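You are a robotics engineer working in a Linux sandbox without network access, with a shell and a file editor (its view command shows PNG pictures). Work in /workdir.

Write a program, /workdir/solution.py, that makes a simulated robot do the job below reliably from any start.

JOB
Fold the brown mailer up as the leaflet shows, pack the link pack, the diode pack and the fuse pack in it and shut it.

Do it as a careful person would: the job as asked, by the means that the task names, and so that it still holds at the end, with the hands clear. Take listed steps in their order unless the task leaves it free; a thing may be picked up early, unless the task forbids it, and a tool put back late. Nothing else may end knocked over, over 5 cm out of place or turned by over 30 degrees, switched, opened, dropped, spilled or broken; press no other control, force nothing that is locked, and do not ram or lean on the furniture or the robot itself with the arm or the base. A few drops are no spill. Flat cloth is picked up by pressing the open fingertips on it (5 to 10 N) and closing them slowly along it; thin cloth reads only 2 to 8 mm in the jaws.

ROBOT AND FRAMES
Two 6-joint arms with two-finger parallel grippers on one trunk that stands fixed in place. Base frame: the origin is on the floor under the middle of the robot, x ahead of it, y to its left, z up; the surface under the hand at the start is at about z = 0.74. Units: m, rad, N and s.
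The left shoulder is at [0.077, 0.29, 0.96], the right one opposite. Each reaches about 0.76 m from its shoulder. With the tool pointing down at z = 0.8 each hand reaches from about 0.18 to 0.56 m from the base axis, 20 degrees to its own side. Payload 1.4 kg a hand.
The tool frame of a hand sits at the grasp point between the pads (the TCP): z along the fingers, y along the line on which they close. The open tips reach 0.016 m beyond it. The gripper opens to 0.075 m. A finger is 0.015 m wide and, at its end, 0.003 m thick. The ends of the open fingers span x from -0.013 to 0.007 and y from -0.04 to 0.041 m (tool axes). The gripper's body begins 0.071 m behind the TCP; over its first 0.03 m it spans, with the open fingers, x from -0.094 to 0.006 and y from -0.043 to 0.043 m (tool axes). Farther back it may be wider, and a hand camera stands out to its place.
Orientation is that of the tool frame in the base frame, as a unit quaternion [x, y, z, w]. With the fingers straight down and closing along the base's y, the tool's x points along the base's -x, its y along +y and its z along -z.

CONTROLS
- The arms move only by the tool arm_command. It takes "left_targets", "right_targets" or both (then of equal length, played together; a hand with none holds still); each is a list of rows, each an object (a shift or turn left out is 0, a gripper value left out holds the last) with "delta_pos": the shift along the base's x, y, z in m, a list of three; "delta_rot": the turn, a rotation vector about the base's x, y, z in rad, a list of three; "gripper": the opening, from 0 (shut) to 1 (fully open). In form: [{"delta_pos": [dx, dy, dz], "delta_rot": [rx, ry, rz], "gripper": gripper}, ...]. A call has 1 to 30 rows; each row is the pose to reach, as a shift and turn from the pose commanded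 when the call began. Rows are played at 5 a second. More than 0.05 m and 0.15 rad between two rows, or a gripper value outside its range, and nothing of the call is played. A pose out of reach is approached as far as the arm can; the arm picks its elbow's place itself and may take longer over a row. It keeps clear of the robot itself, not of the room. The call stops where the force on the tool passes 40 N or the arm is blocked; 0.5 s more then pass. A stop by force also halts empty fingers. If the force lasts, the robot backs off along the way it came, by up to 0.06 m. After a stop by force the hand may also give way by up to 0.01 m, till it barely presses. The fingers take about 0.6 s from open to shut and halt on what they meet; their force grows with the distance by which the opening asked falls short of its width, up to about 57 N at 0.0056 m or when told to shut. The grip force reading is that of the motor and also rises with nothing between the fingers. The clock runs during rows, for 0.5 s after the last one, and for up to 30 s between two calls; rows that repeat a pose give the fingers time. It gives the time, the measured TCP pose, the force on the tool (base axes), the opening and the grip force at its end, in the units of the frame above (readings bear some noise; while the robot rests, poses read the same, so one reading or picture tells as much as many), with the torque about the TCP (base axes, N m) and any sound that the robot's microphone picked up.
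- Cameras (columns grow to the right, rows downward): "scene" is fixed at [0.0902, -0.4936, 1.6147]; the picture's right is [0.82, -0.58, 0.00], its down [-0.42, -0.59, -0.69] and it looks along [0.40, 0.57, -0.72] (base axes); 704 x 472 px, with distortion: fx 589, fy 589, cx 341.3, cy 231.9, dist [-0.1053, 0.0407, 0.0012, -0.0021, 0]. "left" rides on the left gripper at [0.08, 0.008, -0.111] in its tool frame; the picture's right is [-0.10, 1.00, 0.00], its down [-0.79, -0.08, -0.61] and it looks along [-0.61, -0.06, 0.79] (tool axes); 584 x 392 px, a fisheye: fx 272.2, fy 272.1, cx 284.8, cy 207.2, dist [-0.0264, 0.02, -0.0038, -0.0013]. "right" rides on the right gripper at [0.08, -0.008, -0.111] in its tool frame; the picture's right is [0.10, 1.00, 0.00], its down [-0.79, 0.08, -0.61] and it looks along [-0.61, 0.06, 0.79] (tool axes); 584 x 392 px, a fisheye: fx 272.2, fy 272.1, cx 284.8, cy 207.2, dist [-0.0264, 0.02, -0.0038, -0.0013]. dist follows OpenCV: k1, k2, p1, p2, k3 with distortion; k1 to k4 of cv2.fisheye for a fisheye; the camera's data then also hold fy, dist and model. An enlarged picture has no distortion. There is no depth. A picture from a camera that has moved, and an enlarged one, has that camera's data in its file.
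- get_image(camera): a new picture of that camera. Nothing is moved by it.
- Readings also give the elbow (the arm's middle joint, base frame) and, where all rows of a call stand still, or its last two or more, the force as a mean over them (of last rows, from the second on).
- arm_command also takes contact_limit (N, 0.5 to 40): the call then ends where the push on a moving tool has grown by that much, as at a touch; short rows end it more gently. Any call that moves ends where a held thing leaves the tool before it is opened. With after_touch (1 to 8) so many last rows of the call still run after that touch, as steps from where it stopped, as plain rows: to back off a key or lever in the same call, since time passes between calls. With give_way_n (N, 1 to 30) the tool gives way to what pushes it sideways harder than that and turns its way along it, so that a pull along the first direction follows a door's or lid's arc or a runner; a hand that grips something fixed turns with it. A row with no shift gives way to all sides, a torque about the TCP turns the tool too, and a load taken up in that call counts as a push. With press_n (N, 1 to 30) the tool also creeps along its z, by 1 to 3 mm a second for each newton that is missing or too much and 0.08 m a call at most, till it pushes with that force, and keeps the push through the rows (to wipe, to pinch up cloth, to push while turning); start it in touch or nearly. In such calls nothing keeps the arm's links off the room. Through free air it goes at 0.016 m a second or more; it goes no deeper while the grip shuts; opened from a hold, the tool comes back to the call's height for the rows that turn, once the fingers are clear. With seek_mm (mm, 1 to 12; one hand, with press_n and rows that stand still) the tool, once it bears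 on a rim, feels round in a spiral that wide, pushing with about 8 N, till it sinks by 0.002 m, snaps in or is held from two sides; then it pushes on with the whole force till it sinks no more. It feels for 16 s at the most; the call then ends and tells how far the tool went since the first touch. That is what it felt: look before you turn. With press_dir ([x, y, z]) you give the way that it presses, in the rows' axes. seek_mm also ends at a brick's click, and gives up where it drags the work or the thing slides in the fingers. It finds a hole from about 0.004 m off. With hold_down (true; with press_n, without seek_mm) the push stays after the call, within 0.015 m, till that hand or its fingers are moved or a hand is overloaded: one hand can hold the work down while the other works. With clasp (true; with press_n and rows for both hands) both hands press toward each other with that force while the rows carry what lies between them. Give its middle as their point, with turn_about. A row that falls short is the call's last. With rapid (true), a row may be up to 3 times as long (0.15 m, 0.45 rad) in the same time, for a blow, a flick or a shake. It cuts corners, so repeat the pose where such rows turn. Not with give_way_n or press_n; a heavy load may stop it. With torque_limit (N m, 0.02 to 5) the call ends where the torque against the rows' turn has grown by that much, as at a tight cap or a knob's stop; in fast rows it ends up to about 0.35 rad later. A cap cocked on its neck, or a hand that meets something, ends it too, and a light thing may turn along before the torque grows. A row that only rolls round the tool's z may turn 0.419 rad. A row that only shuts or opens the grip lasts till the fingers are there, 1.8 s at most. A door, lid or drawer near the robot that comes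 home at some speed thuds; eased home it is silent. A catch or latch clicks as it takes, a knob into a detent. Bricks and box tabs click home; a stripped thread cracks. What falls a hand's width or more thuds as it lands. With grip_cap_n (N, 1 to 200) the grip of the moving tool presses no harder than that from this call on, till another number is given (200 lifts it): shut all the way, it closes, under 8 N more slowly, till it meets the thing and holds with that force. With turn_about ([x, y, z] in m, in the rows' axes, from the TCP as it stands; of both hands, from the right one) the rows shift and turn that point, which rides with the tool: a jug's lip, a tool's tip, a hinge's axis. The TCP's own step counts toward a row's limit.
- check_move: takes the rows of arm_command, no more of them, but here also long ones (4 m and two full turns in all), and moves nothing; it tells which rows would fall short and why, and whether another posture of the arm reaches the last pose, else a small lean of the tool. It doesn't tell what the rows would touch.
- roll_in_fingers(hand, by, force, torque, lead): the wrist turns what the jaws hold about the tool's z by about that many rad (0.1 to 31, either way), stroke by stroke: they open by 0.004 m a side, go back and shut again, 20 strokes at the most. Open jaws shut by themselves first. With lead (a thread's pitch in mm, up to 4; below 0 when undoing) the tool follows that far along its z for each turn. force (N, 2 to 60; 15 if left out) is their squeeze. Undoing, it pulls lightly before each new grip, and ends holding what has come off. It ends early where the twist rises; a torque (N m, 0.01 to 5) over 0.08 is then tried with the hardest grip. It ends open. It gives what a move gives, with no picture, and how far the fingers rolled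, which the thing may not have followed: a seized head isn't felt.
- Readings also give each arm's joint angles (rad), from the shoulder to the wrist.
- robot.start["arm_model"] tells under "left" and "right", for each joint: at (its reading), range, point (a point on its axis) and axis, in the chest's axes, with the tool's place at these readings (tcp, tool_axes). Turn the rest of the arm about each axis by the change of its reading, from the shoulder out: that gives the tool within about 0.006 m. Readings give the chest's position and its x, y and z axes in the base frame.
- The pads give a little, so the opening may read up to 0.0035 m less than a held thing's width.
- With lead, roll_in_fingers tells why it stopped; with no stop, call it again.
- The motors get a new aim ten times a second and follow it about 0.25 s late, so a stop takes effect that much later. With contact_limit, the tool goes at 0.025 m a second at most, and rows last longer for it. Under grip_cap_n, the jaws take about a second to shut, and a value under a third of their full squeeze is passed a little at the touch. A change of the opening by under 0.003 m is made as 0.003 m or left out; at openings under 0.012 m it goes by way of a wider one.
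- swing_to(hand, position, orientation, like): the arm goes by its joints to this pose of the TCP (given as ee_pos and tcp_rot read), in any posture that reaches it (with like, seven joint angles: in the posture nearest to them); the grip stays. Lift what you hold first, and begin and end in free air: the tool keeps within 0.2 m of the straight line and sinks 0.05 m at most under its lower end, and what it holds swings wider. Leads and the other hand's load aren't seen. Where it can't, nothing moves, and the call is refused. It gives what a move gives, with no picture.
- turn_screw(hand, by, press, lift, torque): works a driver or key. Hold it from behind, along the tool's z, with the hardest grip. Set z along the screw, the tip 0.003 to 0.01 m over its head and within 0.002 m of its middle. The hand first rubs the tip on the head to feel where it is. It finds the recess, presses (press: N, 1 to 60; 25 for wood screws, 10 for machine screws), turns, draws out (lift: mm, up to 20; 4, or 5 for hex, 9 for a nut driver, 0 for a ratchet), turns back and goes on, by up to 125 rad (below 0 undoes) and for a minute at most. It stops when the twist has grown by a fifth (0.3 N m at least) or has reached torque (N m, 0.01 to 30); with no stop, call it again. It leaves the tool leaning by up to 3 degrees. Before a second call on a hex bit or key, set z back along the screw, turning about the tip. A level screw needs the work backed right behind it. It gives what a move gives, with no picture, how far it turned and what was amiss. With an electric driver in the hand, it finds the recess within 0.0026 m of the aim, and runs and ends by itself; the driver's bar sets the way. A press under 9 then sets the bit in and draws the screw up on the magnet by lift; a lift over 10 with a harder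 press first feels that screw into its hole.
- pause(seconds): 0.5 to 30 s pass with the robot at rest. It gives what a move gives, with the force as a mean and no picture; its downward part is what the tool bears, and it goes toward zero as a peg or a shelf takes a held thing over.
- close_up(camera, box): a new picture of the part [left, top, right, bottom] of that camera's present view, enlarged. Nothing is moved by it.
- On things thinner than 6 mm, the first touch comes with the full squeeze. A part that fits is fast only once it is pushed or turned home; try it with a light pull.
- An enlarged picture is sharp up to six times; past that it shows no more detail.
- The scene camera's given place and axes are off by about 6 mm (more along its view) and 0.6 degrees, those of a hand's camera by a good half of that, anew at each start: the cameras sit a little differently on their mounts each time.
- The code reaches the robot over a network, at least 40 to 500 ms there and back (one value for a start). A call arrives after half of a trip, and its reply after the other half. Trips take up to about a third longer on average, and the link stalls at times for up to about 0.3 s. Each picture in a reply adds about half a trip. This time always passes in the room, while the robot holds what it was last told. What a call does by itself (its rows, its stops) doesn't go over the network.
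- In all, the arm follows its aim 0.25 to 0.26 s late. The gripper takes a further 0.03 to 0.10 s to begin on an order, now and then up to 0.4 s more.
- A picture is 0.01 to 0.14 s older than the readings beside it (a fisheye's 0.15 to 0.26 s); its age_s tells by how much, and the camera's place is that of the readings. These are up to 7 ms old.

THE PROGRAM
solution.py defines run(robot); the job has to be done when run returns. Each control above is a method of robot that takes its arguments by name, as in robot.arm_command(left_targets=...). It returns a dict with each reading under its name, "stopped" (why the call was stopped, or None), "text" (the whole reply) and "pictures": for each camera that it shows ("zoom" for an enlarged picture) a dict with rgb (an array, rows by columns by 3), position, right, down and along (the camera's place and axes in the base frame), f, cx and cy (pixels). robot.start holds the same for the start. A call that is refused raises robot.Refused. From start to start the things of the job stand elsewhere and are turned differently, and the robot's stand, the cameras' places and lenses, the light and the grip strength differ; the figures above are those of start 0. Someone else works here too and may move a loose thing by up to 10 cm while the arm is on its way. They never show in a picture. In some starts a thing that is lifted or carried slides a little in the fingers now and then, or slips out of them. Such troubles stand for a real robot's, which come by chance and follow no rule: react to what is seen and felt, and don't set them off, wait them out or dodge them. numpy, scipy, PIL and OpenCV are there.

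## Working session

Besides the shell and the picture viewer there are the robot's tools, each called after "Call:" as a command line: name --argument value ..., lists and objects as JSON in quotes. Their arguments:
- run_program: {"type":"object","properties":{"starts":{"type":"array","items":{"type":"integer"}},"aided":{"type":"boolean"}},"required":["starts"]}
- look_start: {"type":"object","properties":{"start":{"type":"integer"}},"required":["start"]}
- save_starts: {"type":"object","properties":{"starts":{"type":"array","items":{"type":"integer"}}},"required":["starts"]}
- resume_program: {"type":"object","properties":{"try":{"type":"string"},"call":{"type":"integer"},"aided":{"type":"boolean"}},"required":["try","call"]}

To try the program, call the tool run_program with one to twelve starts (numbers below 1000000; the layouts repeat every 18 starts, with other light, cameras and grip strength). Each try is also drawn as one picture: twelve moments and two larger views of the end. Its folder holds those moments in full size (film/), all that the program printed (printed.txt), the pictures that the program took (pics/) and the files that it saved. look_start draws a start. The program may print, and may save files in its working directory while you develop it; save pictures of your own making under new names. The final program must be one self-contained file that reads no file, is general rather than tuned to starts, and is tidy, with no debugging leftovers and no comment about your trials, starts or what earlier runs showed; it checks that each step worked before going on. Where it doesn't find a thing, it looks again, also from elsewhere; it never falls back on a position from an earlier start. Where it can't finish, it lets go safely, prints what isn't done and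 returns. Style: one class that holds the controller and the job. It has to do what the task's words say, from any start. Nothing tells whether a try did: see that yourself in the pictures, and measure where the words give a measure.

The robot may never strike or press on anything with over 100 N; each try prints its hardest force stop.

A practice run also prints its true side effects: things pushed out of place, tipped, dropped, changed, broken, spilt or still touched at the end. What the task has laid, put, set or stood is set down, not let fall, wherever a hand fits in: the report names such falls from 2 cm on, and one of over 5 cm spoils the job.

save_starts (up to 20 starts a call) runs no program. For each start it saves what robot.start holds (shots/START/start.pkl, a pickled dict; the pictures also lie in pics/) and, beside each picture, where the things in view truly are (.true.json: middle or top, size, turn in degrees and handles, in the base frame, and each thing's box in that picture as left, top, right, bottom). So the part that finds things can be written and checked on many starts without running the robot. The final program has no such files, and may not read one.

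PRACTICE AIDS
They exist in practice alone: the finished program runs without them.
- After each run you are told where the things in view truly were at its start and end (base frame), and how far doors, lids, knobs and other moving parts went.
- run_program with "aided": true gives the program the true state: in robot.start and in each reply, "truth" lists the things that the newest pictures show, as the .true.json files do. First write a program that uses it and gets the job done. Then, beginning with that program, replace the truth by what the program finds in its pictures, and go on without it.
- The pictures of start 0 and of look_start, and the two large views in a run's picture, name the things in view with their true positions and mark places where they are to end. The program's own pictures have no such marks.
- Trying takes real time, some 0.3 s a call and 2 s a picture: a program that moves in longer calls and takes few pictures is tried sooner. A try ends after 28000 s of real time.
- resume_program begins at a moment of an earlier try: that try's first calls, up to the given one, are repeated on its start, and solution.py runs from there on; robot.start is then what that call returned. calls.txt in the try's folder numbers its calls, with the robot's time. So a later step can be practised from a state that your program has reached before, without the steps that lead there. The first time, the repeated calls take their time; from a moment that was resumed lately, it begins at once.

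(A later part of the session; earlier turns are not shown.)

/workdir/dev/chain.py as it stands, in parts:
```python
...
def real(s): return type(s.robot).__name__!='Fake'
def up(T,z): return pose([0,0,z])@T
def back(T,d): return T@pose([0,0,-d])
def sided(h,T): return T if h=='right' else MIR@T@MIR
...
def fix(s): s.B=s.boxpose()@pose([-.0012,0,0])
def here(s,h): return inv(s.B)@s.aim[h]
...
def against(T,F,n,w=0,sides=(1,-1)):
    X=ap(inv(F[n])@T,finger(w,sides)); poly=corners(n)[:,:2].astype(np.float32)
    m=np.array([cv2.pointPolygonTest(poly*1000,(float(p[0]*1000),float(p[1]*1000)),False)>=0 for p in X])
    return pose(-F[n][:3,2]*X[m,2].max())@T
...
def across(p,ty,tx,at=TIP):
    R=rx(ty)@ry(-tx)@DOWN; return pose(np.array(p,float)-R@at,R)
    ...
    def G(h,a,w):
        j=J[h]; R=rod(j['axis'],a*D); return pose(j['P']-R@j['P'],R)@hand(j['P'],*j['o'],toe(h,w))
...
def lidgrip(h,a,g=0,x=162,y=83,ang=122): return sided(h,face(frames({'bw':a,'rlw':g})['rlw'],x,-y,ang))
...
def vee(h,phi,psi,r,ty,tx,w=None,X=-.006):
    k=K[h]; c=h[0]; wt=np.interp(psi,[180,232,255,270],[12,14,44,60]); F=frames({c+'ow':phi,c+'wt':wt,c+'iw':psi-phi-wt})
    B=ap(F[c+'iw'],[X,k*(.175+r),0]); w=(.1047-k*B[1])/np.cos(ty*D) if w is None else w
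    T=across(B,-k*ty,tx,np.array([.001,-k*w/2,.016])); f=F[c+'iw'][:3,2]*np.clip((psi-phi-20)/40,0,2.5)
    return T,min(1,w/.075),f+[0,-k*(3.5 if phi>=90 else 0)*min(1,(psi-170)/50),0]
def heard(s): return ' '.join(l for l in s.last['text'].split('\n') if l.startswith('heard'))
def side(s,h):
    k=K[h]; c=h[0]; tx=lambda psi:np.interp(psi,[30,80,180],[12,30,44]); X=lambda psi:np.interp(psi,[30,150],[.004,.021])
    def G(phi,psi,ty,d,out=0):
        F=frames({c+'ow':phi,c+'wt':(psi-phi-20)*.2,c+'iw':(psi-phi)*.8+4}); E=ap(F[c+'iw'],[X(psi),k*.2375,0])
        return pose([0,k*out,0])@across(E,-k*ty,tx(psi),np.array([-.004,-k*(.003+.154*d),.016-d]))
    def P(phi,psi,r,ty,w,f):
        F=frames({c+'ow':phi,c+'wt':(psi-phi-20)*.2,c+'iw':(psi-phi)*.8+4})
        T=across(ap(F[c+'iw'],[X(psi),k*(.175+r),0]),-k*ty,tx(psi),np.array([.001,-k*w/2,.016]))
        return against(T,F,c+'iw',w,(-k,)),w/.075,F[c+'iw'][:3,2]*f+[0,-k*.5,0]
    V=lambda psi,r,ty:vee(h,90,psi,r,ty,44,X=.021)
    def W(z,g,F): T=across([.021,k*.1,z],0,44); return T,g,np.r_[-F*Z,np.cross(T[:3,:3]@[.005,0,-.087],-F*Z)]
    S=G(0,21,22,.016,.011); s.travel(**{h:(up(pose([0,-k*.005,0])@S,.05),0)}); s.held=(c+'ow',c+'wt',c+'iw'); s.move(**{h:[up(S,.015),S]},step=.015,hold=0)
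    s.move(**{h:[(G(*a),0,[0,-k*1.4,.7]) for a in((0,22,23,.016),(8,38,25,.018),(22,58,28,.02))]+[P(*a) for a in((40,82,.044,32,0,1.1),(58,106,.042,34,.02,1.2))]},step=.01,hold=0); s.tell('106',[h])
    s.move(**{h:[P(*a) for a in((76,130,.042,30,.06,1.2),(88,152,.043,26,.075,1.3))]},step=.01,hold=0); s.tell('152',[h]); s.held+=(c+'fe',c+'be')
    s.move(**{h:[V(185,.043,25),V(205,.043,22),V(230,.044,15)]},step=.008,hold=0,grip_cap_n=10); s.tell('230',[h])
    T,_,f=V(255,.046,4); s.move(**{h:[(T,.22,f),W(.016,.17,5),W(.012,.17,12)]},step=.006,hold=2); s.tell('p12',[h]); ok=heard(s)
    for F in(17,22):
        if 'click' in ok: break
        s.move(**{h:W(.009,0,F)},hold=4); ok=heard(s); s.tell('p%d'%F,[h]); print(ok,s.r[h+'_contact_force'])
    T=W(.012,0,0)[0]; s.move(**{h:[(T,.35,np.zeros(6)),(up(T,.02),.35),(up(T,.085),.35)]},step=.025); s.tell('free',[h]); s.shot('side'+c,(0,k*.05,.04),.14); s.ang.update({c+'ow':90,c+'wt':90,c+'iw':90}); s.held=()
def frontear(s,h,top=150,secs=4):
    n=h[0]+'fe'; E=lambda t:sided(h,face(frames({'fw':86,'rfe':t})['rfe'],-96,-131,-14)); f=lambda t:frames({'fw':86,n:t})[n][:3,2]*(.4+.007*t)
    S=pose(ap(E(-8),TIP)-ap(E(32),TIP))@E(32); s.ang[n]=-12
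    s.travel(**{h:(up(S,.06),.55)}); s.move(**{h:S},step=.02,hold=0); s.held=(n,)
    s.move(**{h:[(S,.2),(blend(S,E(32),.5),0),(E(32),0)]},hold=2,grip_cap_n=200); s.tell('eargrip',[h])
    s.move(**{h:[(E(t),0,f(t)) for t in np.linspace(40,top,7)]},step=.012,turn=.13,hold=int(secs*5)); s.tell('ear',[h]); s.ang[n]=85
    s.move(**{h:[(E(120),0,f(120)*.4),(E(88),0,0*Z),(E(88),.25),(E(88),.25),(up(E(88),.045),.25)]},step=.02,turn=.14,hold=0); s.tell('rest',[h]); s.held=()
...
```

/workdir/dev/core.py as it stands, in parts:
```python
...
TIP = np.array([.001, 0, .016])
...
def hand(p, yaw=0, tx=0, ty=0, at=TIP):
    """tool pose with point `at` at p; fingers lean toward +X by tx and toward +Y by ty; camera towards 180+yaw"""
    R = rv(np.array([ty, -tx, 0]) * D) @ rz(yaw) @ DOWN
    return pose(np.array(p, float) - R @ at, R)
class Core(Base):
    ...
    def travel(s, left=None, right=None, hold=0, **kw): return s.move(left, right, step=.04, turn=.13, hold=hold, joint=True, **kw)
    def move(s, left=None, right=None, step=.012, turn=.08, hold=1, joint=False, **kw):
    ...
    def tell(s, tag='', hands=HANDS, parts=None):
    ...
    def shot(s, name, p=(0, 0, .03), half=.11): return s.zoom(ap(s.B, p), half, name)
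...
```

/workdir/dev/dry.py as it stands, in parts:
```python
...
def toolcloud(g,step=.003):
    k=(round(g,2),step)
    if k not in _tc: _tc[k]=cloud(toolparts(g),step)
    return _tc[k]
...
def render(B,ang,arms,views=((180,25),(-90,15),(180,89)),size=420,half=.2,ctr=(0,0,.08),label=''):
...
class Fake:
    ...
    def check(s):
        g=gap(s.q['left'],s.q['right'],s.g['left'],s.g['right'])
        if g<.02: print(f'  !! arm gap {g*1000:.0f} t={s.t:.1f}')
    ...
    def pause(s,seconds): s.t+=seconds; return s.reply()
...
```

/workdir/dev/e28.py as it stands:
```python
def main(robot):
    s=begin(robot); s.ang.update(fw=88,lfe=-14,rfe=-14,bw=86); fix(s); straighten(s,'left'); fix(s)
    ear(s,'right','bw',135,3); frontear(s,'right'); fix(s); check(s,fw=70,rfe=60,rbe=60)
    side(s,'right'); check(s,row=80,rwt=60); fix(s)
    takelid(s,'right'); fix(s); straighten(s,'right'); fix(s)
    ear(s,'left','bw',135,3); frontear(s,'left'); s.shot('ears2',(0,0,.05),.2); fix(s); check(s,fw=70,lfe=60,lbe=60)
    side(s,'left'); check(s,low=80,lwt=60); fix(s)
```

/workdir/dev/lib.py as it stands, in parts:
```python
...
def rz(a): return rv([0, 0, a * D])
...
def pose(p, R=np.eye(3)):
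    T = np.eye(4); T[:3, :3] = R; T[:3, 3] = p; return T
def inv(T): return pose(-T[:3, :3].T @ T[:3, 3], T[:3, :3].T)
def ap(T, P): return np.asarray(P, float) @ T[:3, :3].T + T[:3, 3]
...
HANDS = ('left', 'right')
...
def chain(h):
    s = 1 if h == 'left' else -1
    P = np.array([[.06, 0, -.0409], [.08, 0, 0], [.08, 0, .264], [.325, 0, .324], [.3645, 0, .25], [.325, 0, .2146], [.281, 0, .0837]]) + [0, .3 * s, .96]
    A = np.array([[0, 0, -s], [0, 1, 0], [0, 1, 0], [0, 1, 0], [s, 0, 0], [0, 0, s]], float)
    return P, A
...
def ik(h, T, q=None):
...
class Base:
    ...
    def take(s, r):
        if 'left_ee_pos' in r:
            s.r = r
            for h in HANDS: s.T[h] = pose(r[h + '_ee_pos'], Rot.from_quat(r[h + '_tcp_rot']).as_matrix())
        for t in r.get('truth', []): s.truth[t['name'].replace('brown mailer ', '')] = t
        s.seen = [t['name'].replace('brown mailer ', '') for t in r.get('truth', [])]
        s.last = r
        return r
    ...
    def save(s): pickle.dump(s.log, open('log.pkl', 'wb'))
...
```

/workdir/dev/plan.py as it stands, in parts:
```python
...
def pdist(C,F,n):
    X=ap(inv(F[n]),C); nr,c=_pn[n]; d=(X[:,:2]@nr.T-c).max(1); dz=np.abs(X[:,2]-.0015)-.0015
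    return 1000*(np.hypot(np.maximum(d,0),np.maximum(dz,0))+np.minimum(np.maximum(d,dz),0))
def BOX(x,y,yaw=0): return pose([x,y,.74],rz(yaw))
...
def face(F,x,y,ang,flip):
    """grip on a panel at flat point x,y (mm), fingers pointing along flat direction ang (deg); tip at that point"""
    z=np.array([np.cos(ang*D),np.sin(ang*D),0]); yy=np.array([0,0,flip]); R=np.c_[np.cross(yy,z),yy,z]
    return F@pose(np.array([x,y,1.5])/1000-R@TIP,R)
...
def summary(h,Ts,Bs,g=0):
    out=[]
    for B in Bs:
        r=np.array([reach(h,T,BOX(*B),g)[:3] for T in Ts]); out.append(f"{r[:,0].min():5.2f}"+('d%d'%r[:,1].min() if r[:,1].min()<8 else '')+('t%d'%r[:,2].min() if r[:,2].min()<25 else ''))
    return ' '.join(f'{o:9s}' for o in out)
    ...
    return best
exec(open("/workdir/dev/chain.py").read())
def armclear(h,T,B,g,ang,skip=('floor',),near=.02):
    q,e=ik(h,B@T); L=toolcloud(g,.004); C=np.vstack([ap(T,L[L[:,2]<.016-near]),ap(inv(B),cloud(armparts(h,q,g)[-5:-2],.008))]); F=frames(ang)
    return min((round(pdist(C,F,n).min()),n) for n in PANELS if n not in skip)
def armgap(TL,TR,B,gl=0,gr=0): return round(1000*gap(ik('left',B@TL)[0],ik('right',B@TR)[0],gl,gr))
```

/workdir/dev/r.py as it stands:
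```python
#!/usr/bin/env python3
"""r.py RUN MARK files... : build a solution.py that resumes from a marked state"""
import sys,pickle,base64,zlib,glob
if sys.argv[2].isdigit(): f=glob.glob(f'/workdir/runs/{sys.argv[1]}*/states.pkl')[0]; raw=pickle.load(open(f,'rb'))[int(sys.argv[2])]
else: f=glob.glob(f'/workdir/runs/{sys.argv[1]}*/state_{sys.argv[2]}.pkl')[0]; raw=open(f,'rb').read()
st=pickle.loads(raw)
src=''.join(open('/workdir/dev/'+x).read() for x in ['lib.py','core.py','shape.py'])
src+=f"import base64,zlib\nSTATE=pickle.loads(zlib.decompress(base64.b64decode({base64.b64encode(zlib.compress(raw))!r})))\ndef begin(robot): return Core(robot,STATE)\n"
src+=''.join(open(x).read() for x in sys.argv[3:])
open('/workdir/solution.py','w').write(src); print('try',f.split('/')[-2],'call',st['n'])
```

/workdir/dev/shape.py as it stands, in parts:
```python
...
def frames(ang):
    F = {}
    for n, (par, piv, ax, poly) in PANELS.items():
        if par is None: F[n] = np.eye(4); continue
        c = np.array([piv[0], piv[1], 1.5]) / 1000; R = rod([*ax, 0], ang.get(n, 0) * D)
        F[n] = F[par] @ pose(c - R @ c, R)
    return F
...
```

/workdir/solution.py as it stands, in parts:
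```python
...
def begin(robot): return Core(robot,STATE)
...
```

```bash
cd /workdir && python3 - <<'E'
s=open('dev/chain.py').read()
a=s.index("    T,_,f=V(255,.046,4); s.move"); b=s.index("def frontear")
s=s[:a]+'''    lock(s,h)
def lock(s,h,free=True):
    k=K[h]; c=h[0]
    def W(z,g,F): T=across([.021,k*.1,z],0,44); return T,g,np.r_[-F*Z,np.cross(T[:3,:3]@[.005,0,-.087],-F*Z)]
    T,_,f=vee(h,90,255,.043,4,44,X=.021); s.move(**{h:(T,.22,f)},step=.006,hold=0,grip_cap_n=12); ok=''
    for i in range(3):
        s.move(**{h:W(.026,0,0)},hold=4,grip_cap_n=12+2*i); s.tell('closed',[h])
        for F in(10,16,21):
            s.move(**{h:W(.011,0,F)},step=.006,hold=2); ok=heard(s); s.tell('p%d'%F,[h]); print(ok,s.r[h+'_contact_force'])
            if 'click' in ok: break
        if 'click' in ok or not real(s): break
    s.move(**{h:W(.008,.24,19)},hold=4); s.tell('seat',[h]); print(heard(s),s.r[h+'_contact_force'])
    if free: T=W(.012,0,0)[0]; s.move(**{h:[(T,.35,np.zeros(6)),(up(T,.02),.35),(up(T,.085),.35)]},step=.025); s.tell('free',[h])
    s.ang.update({c+'ow':90,c+'wt':90,c+'iw':90}); s.held=()
def relock(s,h):
    k=K[h]; c=h[0]; R=lambda y,z:across([.021,k*y,z],-k*30,44,np.array([.001,-k*.0375,.016])); V=lambda psi,r,ty:vee(h,90,psi,r,ty,44,X=.021)
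    s.held=(c+'ow',c+'wt',c+'iw',c+'fe',c+'be'); s.move(**{h:[(R(.115,.125),1),(R(.115,.092),1)]},step=.025,hold=0)
    s.move(**{h:[(R(.085,.082),1,[0,-k*1.,0]),V(205,.043,22),V(230,.044,15)]},step=.008,hold=0,grip_cap_n=10); s.tell('230',[h]); lock(s,h)
'''+s[b:]
s+='''
def letgo(s,h):
    k=K[h]; U=here(s,h); s.held=('llw','rlw','lid'); s.move(**{h:(U,0,np.zeros(6))},hold=0)
    s.move(**{h:[(U,.5)]*3+[(pose([0,k*.055,.08])@U,.5)]},step=.025,hold=0); s.held=()
def park(h): return hand([-.05,K[h]*.21,.14],-K[h]*20,25,-K[h]*10)
def pack(s,h,name,Y,ty,w):
    t=s.truth[name]; c=t['centre']; k=K[h]
    Gs=[pose([c[0],c[1],.74],rz(t['yaw']+fl))@hand([.003,0,.007],0,33,0) for fl in(0,180)]; G=inv(s.B)@min(Gs,key=lambda G:ik(h,G)[1])
    s.travel(**{h:[(up(G,.11),1),(up(G,.04),1)]}); s.move(**{h:[up(G,.012),up(G,.005),G]},step=.02,hold=0)
    s.move(**{h:(G,0)},hold=4,grip_cap_n=22); s.tell('got',[h]); T=across([.007,Y,.0125+abs(ty)*.0004],ty,33); g=(w+.008)/.075
    s.move(**{h:up(G,.04)},step=.02,hold=0); s.travel(**{h:[up(G,.12),pose([-.015,-Y*.3,.11])@T]}); s.tell('over',[h])
    s.move(**{h:[pose([0,-Y*.15,.025])@T,up(T,.008),T]},step=.02,hold=1); s.move(**{h:(T,g)},hold=2); s.tell('put',[h])
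    s.move(**{h:[up(T,.02),pose([-.015,-Y*.3,.10])@T]},step=.025,hold=0); t=s.truth[name]; print(name,np.round(ap(inv(s.B),t['centre'])*1000),t['yaw'],t['tilt'])
def highgrip(s,h,V=12):
    k=K[h]; T=lidgrip(h,88,0,188,81,116); s.travel(**{h:[(pose([-.03,k*.08,.05])@T,.6),pose([0,k*.075,.04])@T]}); s.held=(h[0]+'lw','lid')
    s.move(**{h:[back(T,.02),T]},step=.025,hold=0); s.move(**{h:(T,0)},hold=3,grip_cap_n=200); s.move(**{h:(T,0,[0,0,-V])},hold=0); s.tell('lid',[h]); s.held=()
def tuckpose(h,t):
    k=K[h]; F=frames({'bw':88,'tuck':t}); I=lambda *v:np.interp(t,[0,45,90,130],v)
    T=hand(ap(F['tuck'],[.2305+.042,k*.035,0]),k*I(60,50,40,30),I(-8,5,20,32),-k*I(52,45,35,28))
    return against(T,F,'tuck'),F['tuck'][:3,2]
def tuck(s,h,top=126,secs=5):
    P=lambda t:tuckpose(h,t)[0]; f=lambda t:tuckpose(h,t)[1]*(.6+.026*t); k=K[h]; S=pose([.022,0,0])@P(0); o=HANDS[k>0]; U=here(s,o); V=s.B[:3,:3].T@s.push[o]
    s.travel(**{h:[(pose([-.05,k*.12,0])@S,0),pose([0,k*.09,.01])@S]}); s.move(**{h:S},step=.025,hold=0); s.held=('tuck','llw','lid'); ts=np.linspace(0,top,9)
    s.move(**{h:[(P(t),0,f(t)) for t in ts],o:[(U,0,V+[np.interp(t,[0,20,60,120],[0,2,2.5,0]),0,0]) for t in ts]},step=.012,turn=.12,hold=int(secs*5)); s.tell('tuck')
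    s.move(**{h:[(P(t),0,f(t)*u) for t,u in((105,.4),(80,0),(55,0))]+[pose([-.03,k*.07,.0])@P(55)]},step=.02,turn=.14,hold=0); s.tell('rest',[h]); s.ang['tuck']=70; s.held=()
def wing(s,h,top=156,secs=4):
    k=K[h]; n=h[0]+'lw'; G=lambda g:lidgrip(h,88,g,186,131,122); w=.02
    def P(g):
        F=frames({'bw':88,n:g}); R=G(100)[:3,:3]; at=np.array([.001,np.sign(-R[:,1]@F[n][:3,2])*w/2,.016])
        return against(pose(ap(F[n],[.186,k*.133,0])-R@at,R),F,n,w,(int(np.sign(at[1])),)),w/.075,F[n][:3,2]*.014*g
    s.held=(n,); s.move(**{h:[(back(G(0),.03),.55),G(0)]},step=.025,hold=0); s.move(**{h:(G(0),0)},hold=3,grip_cap_n=200); s.tell('winggrip',[h])
    s.move(**{h:[G(g) for g in np.linspace(10,100,7)]},step=.012,turn=.13,hold=0); s.tell('w100',[h])
    s.move(**{h:[P(g) for g in(104,115,130,143,top)]},step=.008,hold=int(secs*5)); s.tell('wing',[h]); s.ang[n]=90
    s.move(**{h:[P(130)[:2]+(0*Z,),(G(92),.35),(back(G(92),.05),.35)]},step=.02,turn=.14,hold=0); s.tell('rest',[h]); s.held=()
def frontgrip(s,h,V=8):
    T=sided(h,hand([-.0565,-.062,.044],90,0,32)); s.travel(**{h:(up(T,.06),.45)}); s.held=('fw',); s.move(**{h:T},step=.02,hold=0)
    s.move(**{h:(T,0)},hold=3,grip_cap_n=200); s.move(**{h:(T,0,[0,0,-V])},hold=0); s.tell('front',[h])
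def frontfree(s,h):
    T=here(s,h); s.move(**{h:[(T,0,0*Z)]+[(T,.4)]*3+[up(T,.06)]},step=.025,hold=0); s.held=()
def vpose(h,lam,t,r,tx,w=None,ty=18,Y=.02):
    """front fingertip on the tuck at r from its crease, back fingertip on the lid"""
    k=K[h]; F=frames({'bw':88,'lid':lam,'tuck':t}); A=ap(F['tuck'],[.2305+r,k*Y,0]); T=hand(A,-k*90,tx,-k*ty); sg=np.sign(T[0,1]); y=T[:3,1]*sg; n=F['lid'][:3,2]
    fit=float(np.clip((F['lid'][:3,3]-A)@n/(y@n),.014,.075)) if y@n<0 else .075; w=fit if w is None else w
    return hand(A,-k*90,tx,-k*ty,np.array([.001,-sg*w/2,.016])),w/.075
def shut(s,h):
    k=K[h]; S,g=vpose(h,0,62,.035,-5,.06,40); s.travel(**{h:[(pose([-.05,k*.04,.03])@S,g),up(S,.02)]}); s.held=('tuck','lid')
    def V(lam,t,r,tx,w,ty,f): return *vpose(h,lam,t,r,tx,w,ty),f
    s.move(**{h:[V(0,72,.034,-5,.06,40,0*Z),V(12,80,.033,-3,.06,34,-Z),V(28,88,.032,0,.056,26,-1.5*Z),V(42,97,.032,5,None,20,-1.5*Z)]},step=.012,grip_cap_n=12); s.tell('l42',[h]); s.shot('l42',(0,0,.08),.14)
    s.move(**{h:[V(50,106,.032,14,None,18,-1.5*Z),V(57,111,.031,22,None,18,-1.5*Z)]},step=.008); s.tell('l57',[h]); s.shot('l57',(0,0,.08),.14); s.held+=('fw',)
    s.move(**{h:[V(64,108,.029,28,None,18,-2*Z),V(70,104,.025,32,None,18,-2*Z)]},step=.008); s.tell('l70',[h])
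    def L(lam,tx,F,r=.022):
        X=frames({'bw':88,'lid':lam})['lid']; T=hand(ap(X,[.2305-r,k*.02,0]),-k*90,tx,-k*18); sg=np.sign(T[0,1])
        return hand(ap(X,[.2305-r,k*.02,0]),-k*90,tx,-k*18,np.array([.001,sg*(.0225+.0015),.016])),.6,-F*Z
    s.move(**{h:[L(72,25,2.5),L(80,8,4),L(88,-10,6),L(92,-12,10)]},step=.008,hold=2); s.tell('l90',[h]); print(heard(s)); s.take(s.robot.pause(seconds=12))
    T=here(s,h); s.move(**{h:[(T,None,0*Z),up(T,.02),up(T,.09)]},step=.02,hold=3); s.tell('shut',[h]); s.shot('shut',(0,0,.05),.14)
'''
open('dev/chain.py','w').write(s)
open('dev/e30.py','w').write('''def main(robot):
    s=begin(robot); relock(s,'left'); check(s,low=80,lwt=60); s.travel(left=park('left')); letgo(s,'right'); s.travel(right=park('right')); fix(s); s.ang.update(bw=88,rlw=3); s.shot('box',(0,0,.05),.2)
    pack(s,'right','link pack',-.051,-10,.04); pack(s,'right','diode pack',.001,0,.045); s.travel(right=park('right'))
    pack(s,'left','fuse pack',.054,9,.032); fix(s); s.tell('packed'); s.shot('packed',(0,0,.05),.2)
    highgrip(s,'left'); tuck(s,'right'); check(s,tuck=50); fix(s)
    s.travel(right=(back(lidgrip('right',88,0,186,131,122),.05),.55)); wing(s,'right'); check(s,rlw=60)
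    frontgrip(s,'right'); U=here(s,'left'); s.held=('fw','llw','lid'); s.move(left=[(U,0,0*Z)]+[(U,.55)]*3,hold=0); wing(s,'left'); check(s,llw=60)
    frontfree(s,'right'); s.travel(right=park('right')); fix(s); s.shot('flaps',(0,0,.1),.2); shut(s,'left')
''')
E
python3 dev/r.py 046 103 dev/chain.py dev/e30.py && python3 dev/dry.py 0
```

```text
try 046_start0 call 103
 [0, 0, 0]
 [0, 0, 0]
 [0, 0, 0]
 [0, 0, 0]
  .. near right call 122 /10 {'tuck': (-1, 7), 'rlw': (0, 5)}
link pack [ 119. -289.    8.] 4.0 0
  .. near right call 126 /10 {'lid': (-1, 1), 'tuck': (-1, 1), 'rlw': (-1, 1)}
  .. near right call 130 /11 {'lid': (-1, 6), 'tuck': (-1, 6)}
diode pack [ 221. -225.    8.] 57.0 0
  .. near left call 139 /10 {'lid': (1, 7), 'tuck': (-1, 5), 'llw': (6, 5)}
fuse pack [166. 272.   8.] -154.0 0
  .. near left call 144 /14 {'lid': (6, 3), 'tuck': (-1, 3)}
  .. near right call 156 /20 {'tuck': (0, 19)}
  .. near right call 157 /9 {'tuck': (-1, 0)}
  .. near right call 158 /6 {'tuck': (-1, 1)}
  .. near left call 166 /20 {'tuck': (0, 19)}
  .. near left call 167 /9 {'tuck': (-1, 0)}
  !! aimed gap 19 call 167 row 8/9
  !! arm gap 15 t=148.8
  !! arm gap 13 t=149.6
  !! arm gap 13 t=150.4
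  !! arm gap 13 t=151.2
  !! arm gap 13 t=152.0
  !! arm gap 13 t=152.8
  !! arm gap 13 t=153.0
  .. near left call 168 /6 {'tuck': (-1, 1)}
  .. near right call 169 /8 {'fw': (2, 1)}

dry ok, t= 192
```

```bash
cd /workdir && cat > /tmp/a.py <<'E'
exec(open('/workdir/dev/plan.py').read())
ang=dict(fw=88,bw=88,lid=0,lfe=90,rfe=90,lbe=90,rbe=90,low=90,row=90,lwt=90,rwt=90,liw=90,riw=90,llw=3,rlw=3,tuck=70)
Bs=[(.36,.02,0),(.39,.09,0),(.375,.045,0)]
for flip in(1,-1):
  for a in(100,108,115,122,130):
    for x in(186,175):
      out=f'{flip} {a} {x}: '
      for h in HANDS:
        Ts=[sided(h,face(frames({'bw':88,'rlw':g})['rlw'],x,-131,a,flip)) for g in(0,30,60,80,100)]
        out+=summary(h,Ts,Bs)+'|'
      print(out,[armclear('right',T,BOX(*Bs[2]),.25,ang,skip=('floor','rlw')) for T in Ts[3:]])
T=face(frames({'bw':88,'rlw':100})['rlw'],186,-131,122,1); B=BOX(*Bs[2])
Image.fromarray(render(B,dict(ang,rlw=100),{'right':(ik('right',B@T)[0],.25)},ctr=(0,0,.12))).save('pics/m.png')
E
python3 /tmp/a.py | sed 's/np.float64//g'
```

```text
1 100 186: -0.12     -0.42     -0.13    |-0.04      0.24      0.07    | [(27, 'tuck'), (18, 'tuck')]
1 100 175: -0.12     -0.43     -0.13    |-0.04      0.23      0.07    | [(33, 'tuck'), (22, 'tuck')]
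1 108 186: -0.03     -0.08     -0.01    | 0.05      0.32      0.15    | [(19, 'tuck'), (9, 'tuck')]
1 108 175: -0.04     -0.09     -0.02    | 0.04      0.31      0.14    | [(23, 'tuck'), (12, 'tuck')]
1 115 186:  0.08      0.10      0.10    | 0.15      0.42      0.25    | [(11, 'tuck'), (1, 'tuck')]
1 115 175:  0.06      0.08      0.08    | 0.13      0.40      0.24    | [(14, 'tuck'), (3, 'tuck')]
1 122 186:  0.20      0.22      0.22    | 0.27      0.54      0.37    | [(4, 'tuck'), (-1, 'tuck')]
1 122 175:  0.18      0.19      0.20    | 0.25      0.52      0.35    | [(5, 'tuck'), (-1, 'tuck')]
1 130 186:  0.35      0.37      0.37    | 0.42      0.69      0.53    | [(-1, 'tuck'), (-1, 'tuck')]
1 130 175:  0.32      0.34      0.34    | 0.40      0.67      0.50    | [(-1, 'tuck'), (-1, 'tuck')]
-1 100 186: -1.08d-27 -1.02d-25t14 -1.05d-25|-1.05d-27 -1.02d-10 -1.04d-21| [(0, 'fw'), (-1, 'fw')]
-1 100 175: -1.08d-35 -1.02d-29t4 -1.05d-36t15|-1.05d-32 -1.02d-18 -1.04d-28| [(-1, 'fw'), (-1, 'fw')]
-1 108 186: -1.07d1   -0.99     -1.01d3  |-1.04d2   -0.99     -1.02d7  | [(11, 'row'), (9, 'fw')]
-1 108 175: -1.07d-10 -0.98d-1  -1.01d0  |-1.04d-8  -0.99d7   -1.02d-3 | [(6, 'fw'), (1, 'fw')]
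-1 115 186: -1.05     -0.96     -0.98    |-1.03     -0.96     -1.01    | [(20, 'row'), (22, 'fw')]
-1 115 175: -1.05     -0.96     -0.98    |-1.03     -0.96     -1.01    | [(14, 'row'), (13, 'fw')]
-1 122 186: -1.04     -0.94     -0.96    |-1.03     -0.94     -1.00    | [(32, 'riw'), (33, 'riw')]
-1 122 175: -1.04     -0.94     -0.96    |-1.03     -0.94     -1.00    | [(23, 'row'), (25, 'rfe')]
-1 130 186: -1.03     -0.92     -0.94    |-1.02     -0.93     -0.99    | [(35, 'tuck'), (28, 'tuck')]
-1 130 175: -1.03     -0.92     -0.94    |-1.02     -0.93     -0.99    | [(36, 'riw'), (36, 'riw')]
```

View /workdir/pics/m.png

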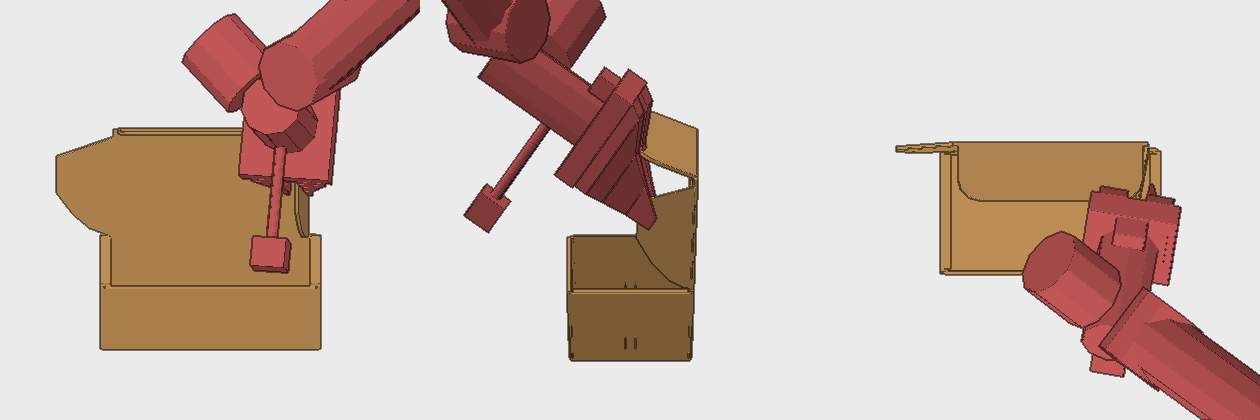

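```bash
cd /workdir && cat > /tmp/a.py <<'E'
exec(open('/workdir/dev/plan.py').read())
ang=dict(fw=88,bw=88,lid=0,lfe=90,rfe=90,lbe=90,rbe=90,low=90,row=90,lwt=90,rwt=90,liw=90,riw=90,llw=3,rlw=3,tuck=74)
Bs=[(.36,.02,0),(.39,.09,0),(.36,.09,0),(.39,.02,0)]
L=toolcloud(0,.007); far=L[L[:,2]<-.004]
FG=sided('right',hand([-.0565,-.066,.044],90,0,38))
for g in(0,45,90,125,160):
    res=[]
    for yaw in range(0,136,15):
      for tx in range(-10,71,10):
        for ty in range(0,61,10):
            a=dict(ang,rlw=g,lid=10 if 20<g<100 else 0); F=frames(a); T=against(hand(ap(F['rlw'],[.172,-.137,0]),-yaw,tx,ty),F,'rlw')
            nz=T[:3,2]@F['rlw'][:3,2]
            if nz<.05: continue
            m=min(-ik(h,BOX(*B)@sided(h,T))[1] for h in HANDS for B in Bs)
            if m<.1: continue
            C=ap(T,far); d=min(pdist(C,F,n).min() for n in('tuck','lid','row','fw','bw')); slip=np.linalg.norm(ap(T,TIP)-ap(F['rlw'],[.172,-.137,0]))
            if d<10 or slip>.009: continue
            res.append((round(min(m/.25,d/22),2),yaw,tx,ty,round(m,2),round(d),round(nz,2),T))
    res.sort(key=lambda r:-r[0])
    print(g,[r[:-1]+(armgap(sided('left',r[-1]),FG,BOX(*Bs[0])),) for r in res[:9]])
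E
python3 /tmp/a.py | sed 's/np.float64//g;s/[()]\([-0-9.]*\)[()]/\1/g'
```

```text
0 [0.99), 75, -10, 30, 0.25, 51, 0.14, 192), 0.98), 75, -10, 20, 0.25, 47, 0.14, 166), 0.92), 90, -10, 40, 0.23, 54, 0.13, 199), 0.86), 60, -10, 20, 0.21, 46, 0.14, 165), 0.86), 75, -10, 40, 0.22, 54, 0.13, 199), 0.85), 60, -10, 30, 0.21, 50, 0.14, 191), 0.76), 75, -10, 10, 0.19, 44, 0.14, 140), 0.75), 90, -10, 30, 0.19, 51, 0.14, 192), 0.73), 45, -10, 20, 0.18, 45, 0.14, 171)]
45 [2.52), 30, 10, 50, 0.65, 55, 0.49, 178), 2.49), 45, 10, 50, 0.65, 55, 0.49, 177), 2.48), 15, 10, 50, 0.65, 55, 0.49, 179), 2.47), 30, 20, 40, 0.76, 54, 0.29, 178), 2.46), 15, 20, 50, 0.61, 56, 0.38, 179), 2.44), 0, 20, 50, 0.62, 54, 0.38, 180), 2.44), 30, 20, 50, 0.61, 57, 0.38, 178), 2.43), 45, 20, 40, 0.73, 53, 0.29, 177), 2.42), 15, 20, 40, 0.79, 53, 0.29, 179)]
90 [1.96), 45, 20, 50, 0.6, 43, 0.75, 144), 1.87), 30, 30, 50, 0.47, 42, 0.73, 145), 1.87), 60, 0, 50, 0.47, 41, 0.77, 144), 1.84), 45, 30, 40, 0.47, 40, 0.61, 144), 1.82), 45, 10, 50, 0.65, 40, 0.76, 144), 1.82), 45, 10, 60, 0.47, 40, 0.86, 143), 1.81), 30, 30, 40, 0.5, 40, 0.61, 145), 1.79), 30, 20, 60, 0.45, 39, 0.85, 144), 1.77), 0, 30, 60, 0.45, 39, 0.82, 145)]
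125 [1.38), 45, 40, 50, 0.37, 30, 0.91, 120), 1.35), 45, 40, 40, 0.38, 30, 0.83, 113), 1.32), 30, 40, 50, 0.39, 29, 0.91, 120), 1.3), 15, 40, 50, 0.4, 29, 0.91, 121), 1.3), 15, 40, 60, 0.39, 29, 0.96, 121), 1.28), 0, 40, 60, 0.38, 28, 0.96, 122), 1.27), 30, 40, 60, 0.36, 28, 0.96, 120), 1.24), 60, 40, 40, 0.31, 30, 0.83, 114), 1.19), 45, 30, 50, 0.51, 26, 0.86, 120)]
160 [0.84), 30, 60, 40, 0.21, 19, 0.93, 91), 0.74), 45, 60, 30, 0.19, 16, 0.93, 60), 0.71), 60, 60, 30, 0.18, 18, 0.93, 52), 0.69), 30, 50, 50, 0.33, 15, 0.87, 109), 0.69), 60, 50, 50, 0.22, 15, 0.87, 102), 0.68), 60, 70, 0, 0.17, 15, 0.89, 12), 0.67), 45, 50, 50, 0.3, 15, 0.87, 101), 0.65), 15, 50, 50, 0.32, 14, 0.87, 114), 0.64), 45, 60, 40, 0.16, 20, 0.93, 77)]
```

```bash
cd /workdir && python3 - <<'E'
s=open('dev/chain.py').read()
a=s.index("def wing(s,h"); b=s.index("def frontgrip")
s=s[:a]+'''def wingpose(h,g,lid=0):
    k=K[h]; n=h[0]+'lw'; I=lambda *v:np.interp(g,[0,45,90,125,160],v); F=frames({'bw':88,'lid':lid*I(0,1,.7,0,0),n:g})
    T=hand(ap(F[n],[.174,k*.136,0]),k*I(70,45,40,35,32),I(-7,10,22,40,54),-k*I(38,48,50,48,46))
    return against(T,F,n),F[n][:3,2]
def wing(s,h,top=156,secs=4,lid=0):
    k=K[h]; n=h[0]+'lw'; P=lambda t:wingpose(h,t,lid)[0]; f=lambda t:wingpose(h,t,lid)[1]*(.4+.012*t); S=pose([.018,0,0])@P(0)
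    s.travel(**{h:(pose([-.005,k*.06,.03])@S,0)}); s.held=(n,); s.move(**{h:S},step=.025,hold=0)
    s.move(**{h:[(P(t),0,f(t)) for t in np.linspace(0,top,11)]},step=.011,turn=.12,hold=int(secs*5)); s.tell('wing',[h]); s.ang[n]=90
    s.move(**{h:[(P(t),0,f(t)*u) for t,u in((130,.4),(100,0),(70,0))]+[pose([-.03,k*.05,.02])@P(70)]},step=.02,turn=.14,hold=0); s.tell('rest',[h]); s.held=()
'''+s[b:]
s=s.replace("s.travel(**{h:[(up(G,.11),1),(up(G,.04),1)]})","via=hand([.02,k*.27,.13],0,30,-k*10); s.travel(**{h:[(via,1),(up(G,.09),1),(up(G,.04),1)]})").replace("s.travel(**{h:[up(G,.12),pose([-.015,-Y*.3,.11])@T]})","s.travel(**{h:[up(G,.1),via,pose([-.06,k*.15-Y,.115])@T,pose([-.03,-Y*.3,.11])@T]})")
s=s.replace("hand([-.0565,-.062,.044],90,0,32)); s.travel","hand([-.0565,-.062,.044],90,0,36)); s.travel")
s=s.replace("s.move(**{h:[pose([0,-Y*.15,.025])@T,up(T,.008),T]}","s.move(**{h:[pose([-.008,-Y*.25,.075])@T,pose([0,-Y*.15,.025])@T,up(T,.008),T]}").replace("s.move(**{h:[up(T,.02),pose([-.015,-Y*.3,.10])@T]}","s.move(**{h:[up(T,.02),pose([-.008,-Y*.25,.07])@T,pose([-.05,k*.03,.11])@T]}")
s=s.replace("s.travel(**{h:[(pose([-.03,k*.08,.05])@T,.6),pose([0,k*.075,.04])@T]})","s.travel(**{h:[(pose([-.08,k*.09,.04])@T,.6),pose([0,k*.085,.04])@T]})")
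open('dev/chain.py','w').write(s)
s=open('dev/e30.py').read()
s=s.replace("s.travel(right=(back(lidgrip('right',88,0,186,131,122),.05),.55)); ","").replace("U=here(s,'left'); s.held=('fw','llw','lid'); s.move(left=[(U,0,0*Z)]+[(U,.55)]*3,hold=0); wing(s,'left')","letgo(s,'left'); wing(s,'left',lid=8)").replace("; s.travel(right=park('right'))\n    pack","\n    pack").replace("pack(s,'left','fuse","s.travel(right=park('right')); pack(s,'left','fuse").replace("pack(s,'right','diode","s.travel(right=park('right')); pack(s,'right','diode")
open('dev/e30.py','w').write(s)
E
python3 dev/r.py 046 103 dev/chain.py dev/e30.py && python3 dev/dry.py 0
```

```text
try 046_start0 call 103
 [0, 0, 0]
 [0, 0, 0]
 [0, 0, 0]
 [0, 0, 0]
link pack [ 119. -289.    8.] 4.0 0
diode pack [ 221. -225.    8.] 57.0 0
fuse pack [166. 272.   8.] -154.0 0
  .. near right call 159 /18 {'tuck': (3, 13)}
  !! wall 392 call 165 row 21/22
  .. near right call 170 /8 {'fw': (1, 1)}

dry ok, t= 198
```

```bash
cd /workdir && sed -i 's/pose(\[-.005,k\*.06,.03\])@S/pose([0,k*.04,.03])@S/; s/\[pose(\[-.03,k\*.07,.0\])@P(55)\]/[pose([-.01,k*.115,.0])@P(55)]/' dev/chain.py && python3 dev/r.py 046 103 dev/chain.py dev/e30.py && python3 dev/dry.py 0 | grep -v pack
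```

```text
try 046_start0 call 103
 [0, 0, 0]
 [0, 0, 0]
 [0, 0, 0]
 [0, 0, 0]
  .. near right call 159 /18 {'tuck': (3, 13)}
  .. near right call 170 /8 {'fw': (1, 1)}

dry ok, t= 199
```

Call:
resume_program --try "046_start0" --call 103 --aided true

```text
start 0: the program ran to its end; ended at 287 s after 6 calls; force stops 1, the hardest at 40 N; side effects: mailer lid is still touched; mailer right dust is still touched; mailer left side is still touched; mailer left roll is still touched; mailer left inner is still touched; picture: runs/047_start0/film.png
truly, at the start (base frame, m): brown mailer middle [0.42, 0.045, 0.741], turned -96.0 degrees; link pack middle [0.505, -0.244, 0.748], turned 4.0 degrees; brown mailer inside top [0.424, 0.045, 0.743], turned -96.0 degrees; diode pack middle [0.607, -0.185, 0.748], turned 57.0 degrees; fuse pack middle [0.552, 0.317, 0.748], turned -154.0 degrees; brown mailer left front ear middle [0.346, 0.178, 0.741], turned to -0.0 degrees (shut 90.0, open 0.0); brown mailer front wall middle [0.332, 0.054, 0.741], turned to 0.0 degrees (shut 90.0, open 0.0); brown mailer left outer wall middle [0.434, 0.181, 0.741], turned to -0.0 degrees (shut 90.0, open 0.0); brown mailer left wall top middle [0.438, 0.216, 0.741], turned to 0.0 degrees (shut 90.0, open 0.0); brown mailer left inner wall middle [0.441, 0.251, 0.741], turned to 0.0 degrees (shut 90.0, open 0.0); brown mailer right front ear middle [0.321, -0.07, 0.741], turned to -0.0 degrees (shut 90.0, open 0.0); two-stud strip middle [0.36, -0.405, 0.745], turned -5.0 degrees; brown mailer left back ear middle [0.52, 0.161, 0.741], turned to 0.0 degrees (shut 90.0, open 0.0); brown mailer back wall middle [0.509, 0.036, 0.741], turned to -0.0 degrees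 (shut 90.0, open 0.0); brown mailer right outer wall middle [0.407, -0.09, 0.741], turned to -0.0 degrees (shut 90.0, open 0.0); three-stud strip middle [0.4, -0.35, 0.745], turned 1.0 degrees
truly, at the end (base frame, m): brown mailer middle [0.392, 0.046, 0.741], turned -93.0 degrees; link pack middle [0.505, -0.244, 0.748], turned 4.0 degrees; brown mailer inside top [0.396, 0.046, 0.743], turned -93.0 degrees; diode pack middle [0.607, -0.18, 0.748], turned 57.0 degrees; fuse pack middle [0.552, 0.317, 0.748], turned -154.0 degrees; brown mailer right lid wing middle [0.444, -0.073, 0.862], turned to 1.1 degrees (shut 90.0, open 0.0); brown mailer left inner wall middle [0.396, 0.128, 0.803], turned to 111.0 degrees (shut 90.0, open 0.0); brown mailer left outer wall middle [0.398, 0.154, 0.774], turned to 82.2 degrees (shut 90.0, open 0.0); brown mailer left back ear middle [0.429, 0.145, 0.773], turned to 88.9 degrees (shut 90.0, open 0.0); brown mailer left wall top middle [0.398, 0.158, 0.809], turned to 3.4 degrees (shut 90.0, open 0.0); brown mailer left front ear middle [0.361, 0.132, 0.772], turned to 127.2 degrees (shut 90.0, open 0.0); brown mailer right wall top middle [0.387, -0.054, 0.807], turned to 79.6 degrees (shut 90.0, open 0.0); brown mailer right inner wall middle [0.387, -0.05, 0.776], turned to 99.6 degrees (shut 90.0, open 0.0); brown mailer lid middle [0.45, 0.043, 0.861], turned to -0.4 degrees (shut 90.0, open 0.0); brown mailer back wall middle [0.449, 0.043, 0.774], turned to 89.5 degrees (shut 90.0, open 0.0); brown mailer right outer wall middle [0.387, -0.057, 0.774], turned to 89.7 degrees (shut 90.0, open 0.0)
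truly, parts that move: brown mailer left front ear turns from 90 (shut) to 0 (open) degrees: -0 at the start, -13.8 to 147.5 on the way, 127.2 at the end; brown mailer front wall turns from 90 (shut) to 0 (open) degrees: 0 at the start, 0 to 87.5 on the way, 86.2 at the end; brown mailer left outer wall turns from 90 (shut) to 0 (open) degrees: -0 at the start, -0 to 90.1 on the way, 82.2 at the end; brown mailer left wall top turns from 90 (shut) to 0 (open) degrees: 0 at the start, 0 to 72.8 on the way, 3.4 at the end; brown mailer left inner wall turns from 90 (shut) to 0 (open) degrees: 0 at the start, 0 to 128.1 on the way, 111 at the end; brown mailer right front ear turns from 90 (shut) to 0 (open) degrees: -0 at the start, -13.4 to 150.3 on the way, 89.5 at the end; brown mailer left back ear turns from 90 (shut) to 0 (open) degrees: 0 at the start, 0 to 134.5 on the way, 88.9 at the end; brown mailer back wall turns from 90 (shut) to 0 (open) degrees: -0 at the start, -0 to 91 on the way, 89.5 at the end
#105 230 l tip=[16.8 85.7 36.1] e=[-4.2 -2.7 0.1] F=[3.5 -2.3 -6.8] w=60.2,7.7 box=[2 0],-1,t0 lfe=109 low=70 lwt=18 liw=100 lbe=88 llw=-1 rwt=80 riw=99 rbe=90 rlw=3
#107 closed l tip=[20.8 84.2 31.1] e=[-0.2 -15.8 5.1] F=[-6.3 4.7 9.8] w=59.5,13.4 box=[4 1],-3,t0 lfe=125 low=79 lwt=4 liw=111 lbe=89 row=90 rwt=80 riw=100 rbe=90 rlw=1
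#108 p10 l tip=[20. 83.3 25. ] e=[-1. -16.7 14. ] F=[2.8 0.9 -7.3] w=59.5,13.1 box=[5 1],-3,t0 lfe=126 low=81 lwt=4 liw=111 lbe=89 row=90 rwt=80 riw=100 rbe=90 rlw=1
 [-15.2, 6.4, 30.2]
STOPPED stopped in row 4 (left hand): the force on the tool passed its limit a
#109 STOP l tip=[23.8 81.1 30.4] e=[0. 0. 0.] F=[0. 0. 0.] w=59.2,12.2 r tip=[54.2 -85.4 101.7] e=[0. 0. 0.] F=[0. 0. 0.] w=2.6,57.2 box=[5 1],-3,t0 lfe=127 low=82 lwt=3 liw=111 lbe=89 bw=90 rwt=80 riw=100 rbe=90 rlw=1
```

```bash
cd /workdir; ls runs/047*/film | head -20
```

```text
00_139s.png
01_147s.png
02_155s.png
03_169s.png
04_179s.png
05_190s.png
06_212s.png
07_230s.png
08_246s.png
09_261s.png
10_276s.png
11_287s.png
```

View /workdir/runs/047_start0/film.png

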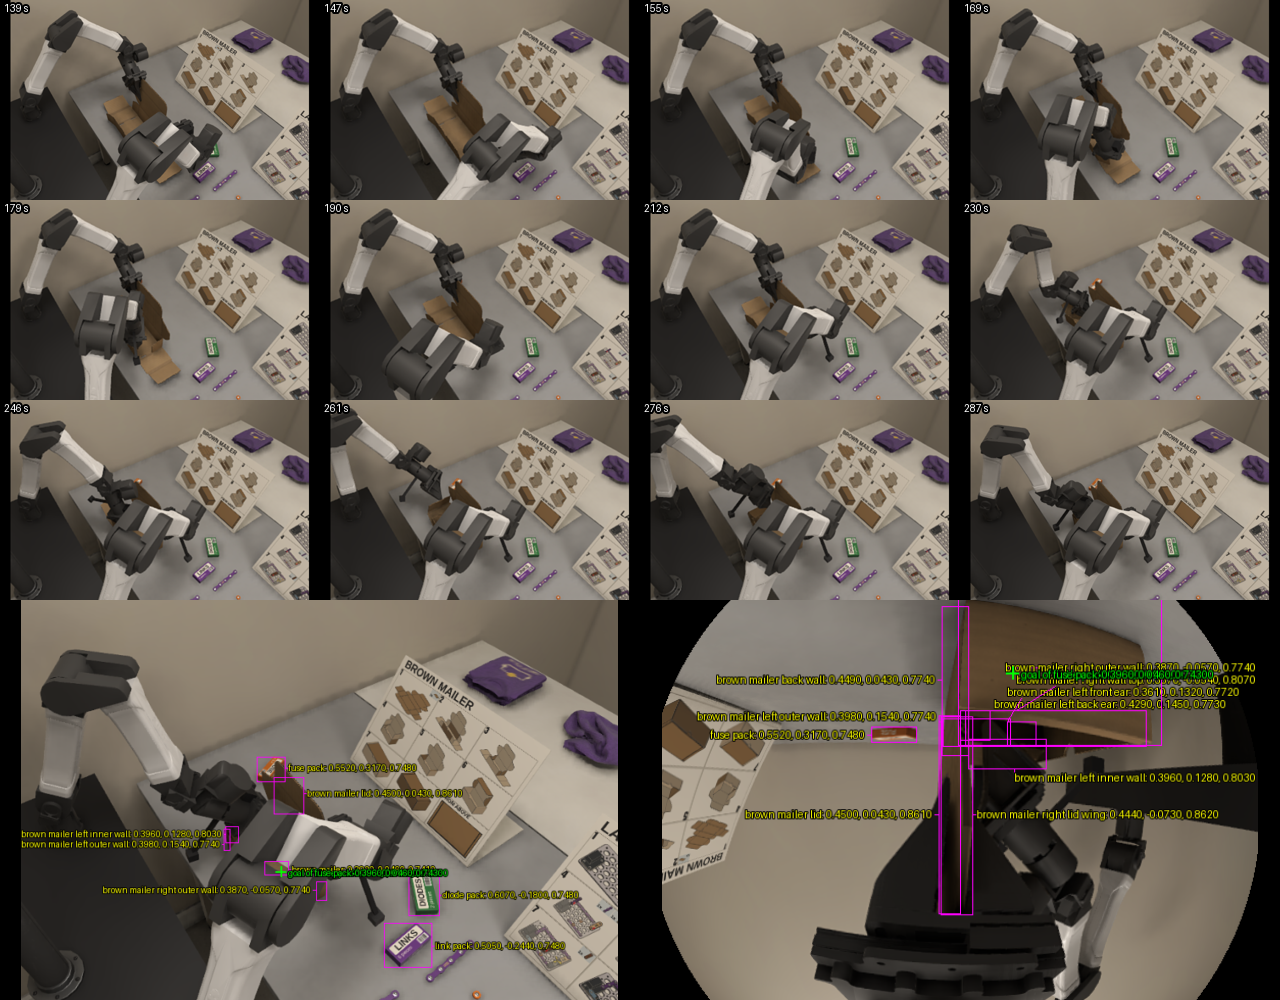

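```bash
cd /workdir && python3 - <<'E'
s=open('dev/chain.py').read()
s=s.replace("s.move(**{h:[(R(.085,.082),1,[0,-k*1.,0]),V(205,.043,22),V(230,.044,15)]}","s.move(**{h:[(R(.085,.083),1,[0,-k*1.,0]),(R(.04,.083),1,[0,-k*4.5,0])]},step=.008,hold=1); s.tell('up',[h]); check(s,**{c+'ow':84})\n    s.move(**{h:[V(205,.043,22),V(230,.044,15)]}")
s=s.replace("s.tell('closed',[h])\n","s.tell('closed',[h])\n        if real(s) and s.r[h+'_grip_width']>.022: raise SystemExit\n")
open('dev/chain.py','w').write(s)
E
python3 dev/r.py 046 103 dev/chain.py dev/e30.py && python3 dev/dry.py 0 | grep -v pack
```

```text
try 046_start0 call 103
 [0, 0, 0]
 [0, 0, 0]
 [0, 0, 0]
 [0, 0, 0]
  .. near right call 160 /18 {'tuck': (3, 13)}
  .. near right call 171 /8 {'fw': (1, 1)}

dry ok, t= 201
```

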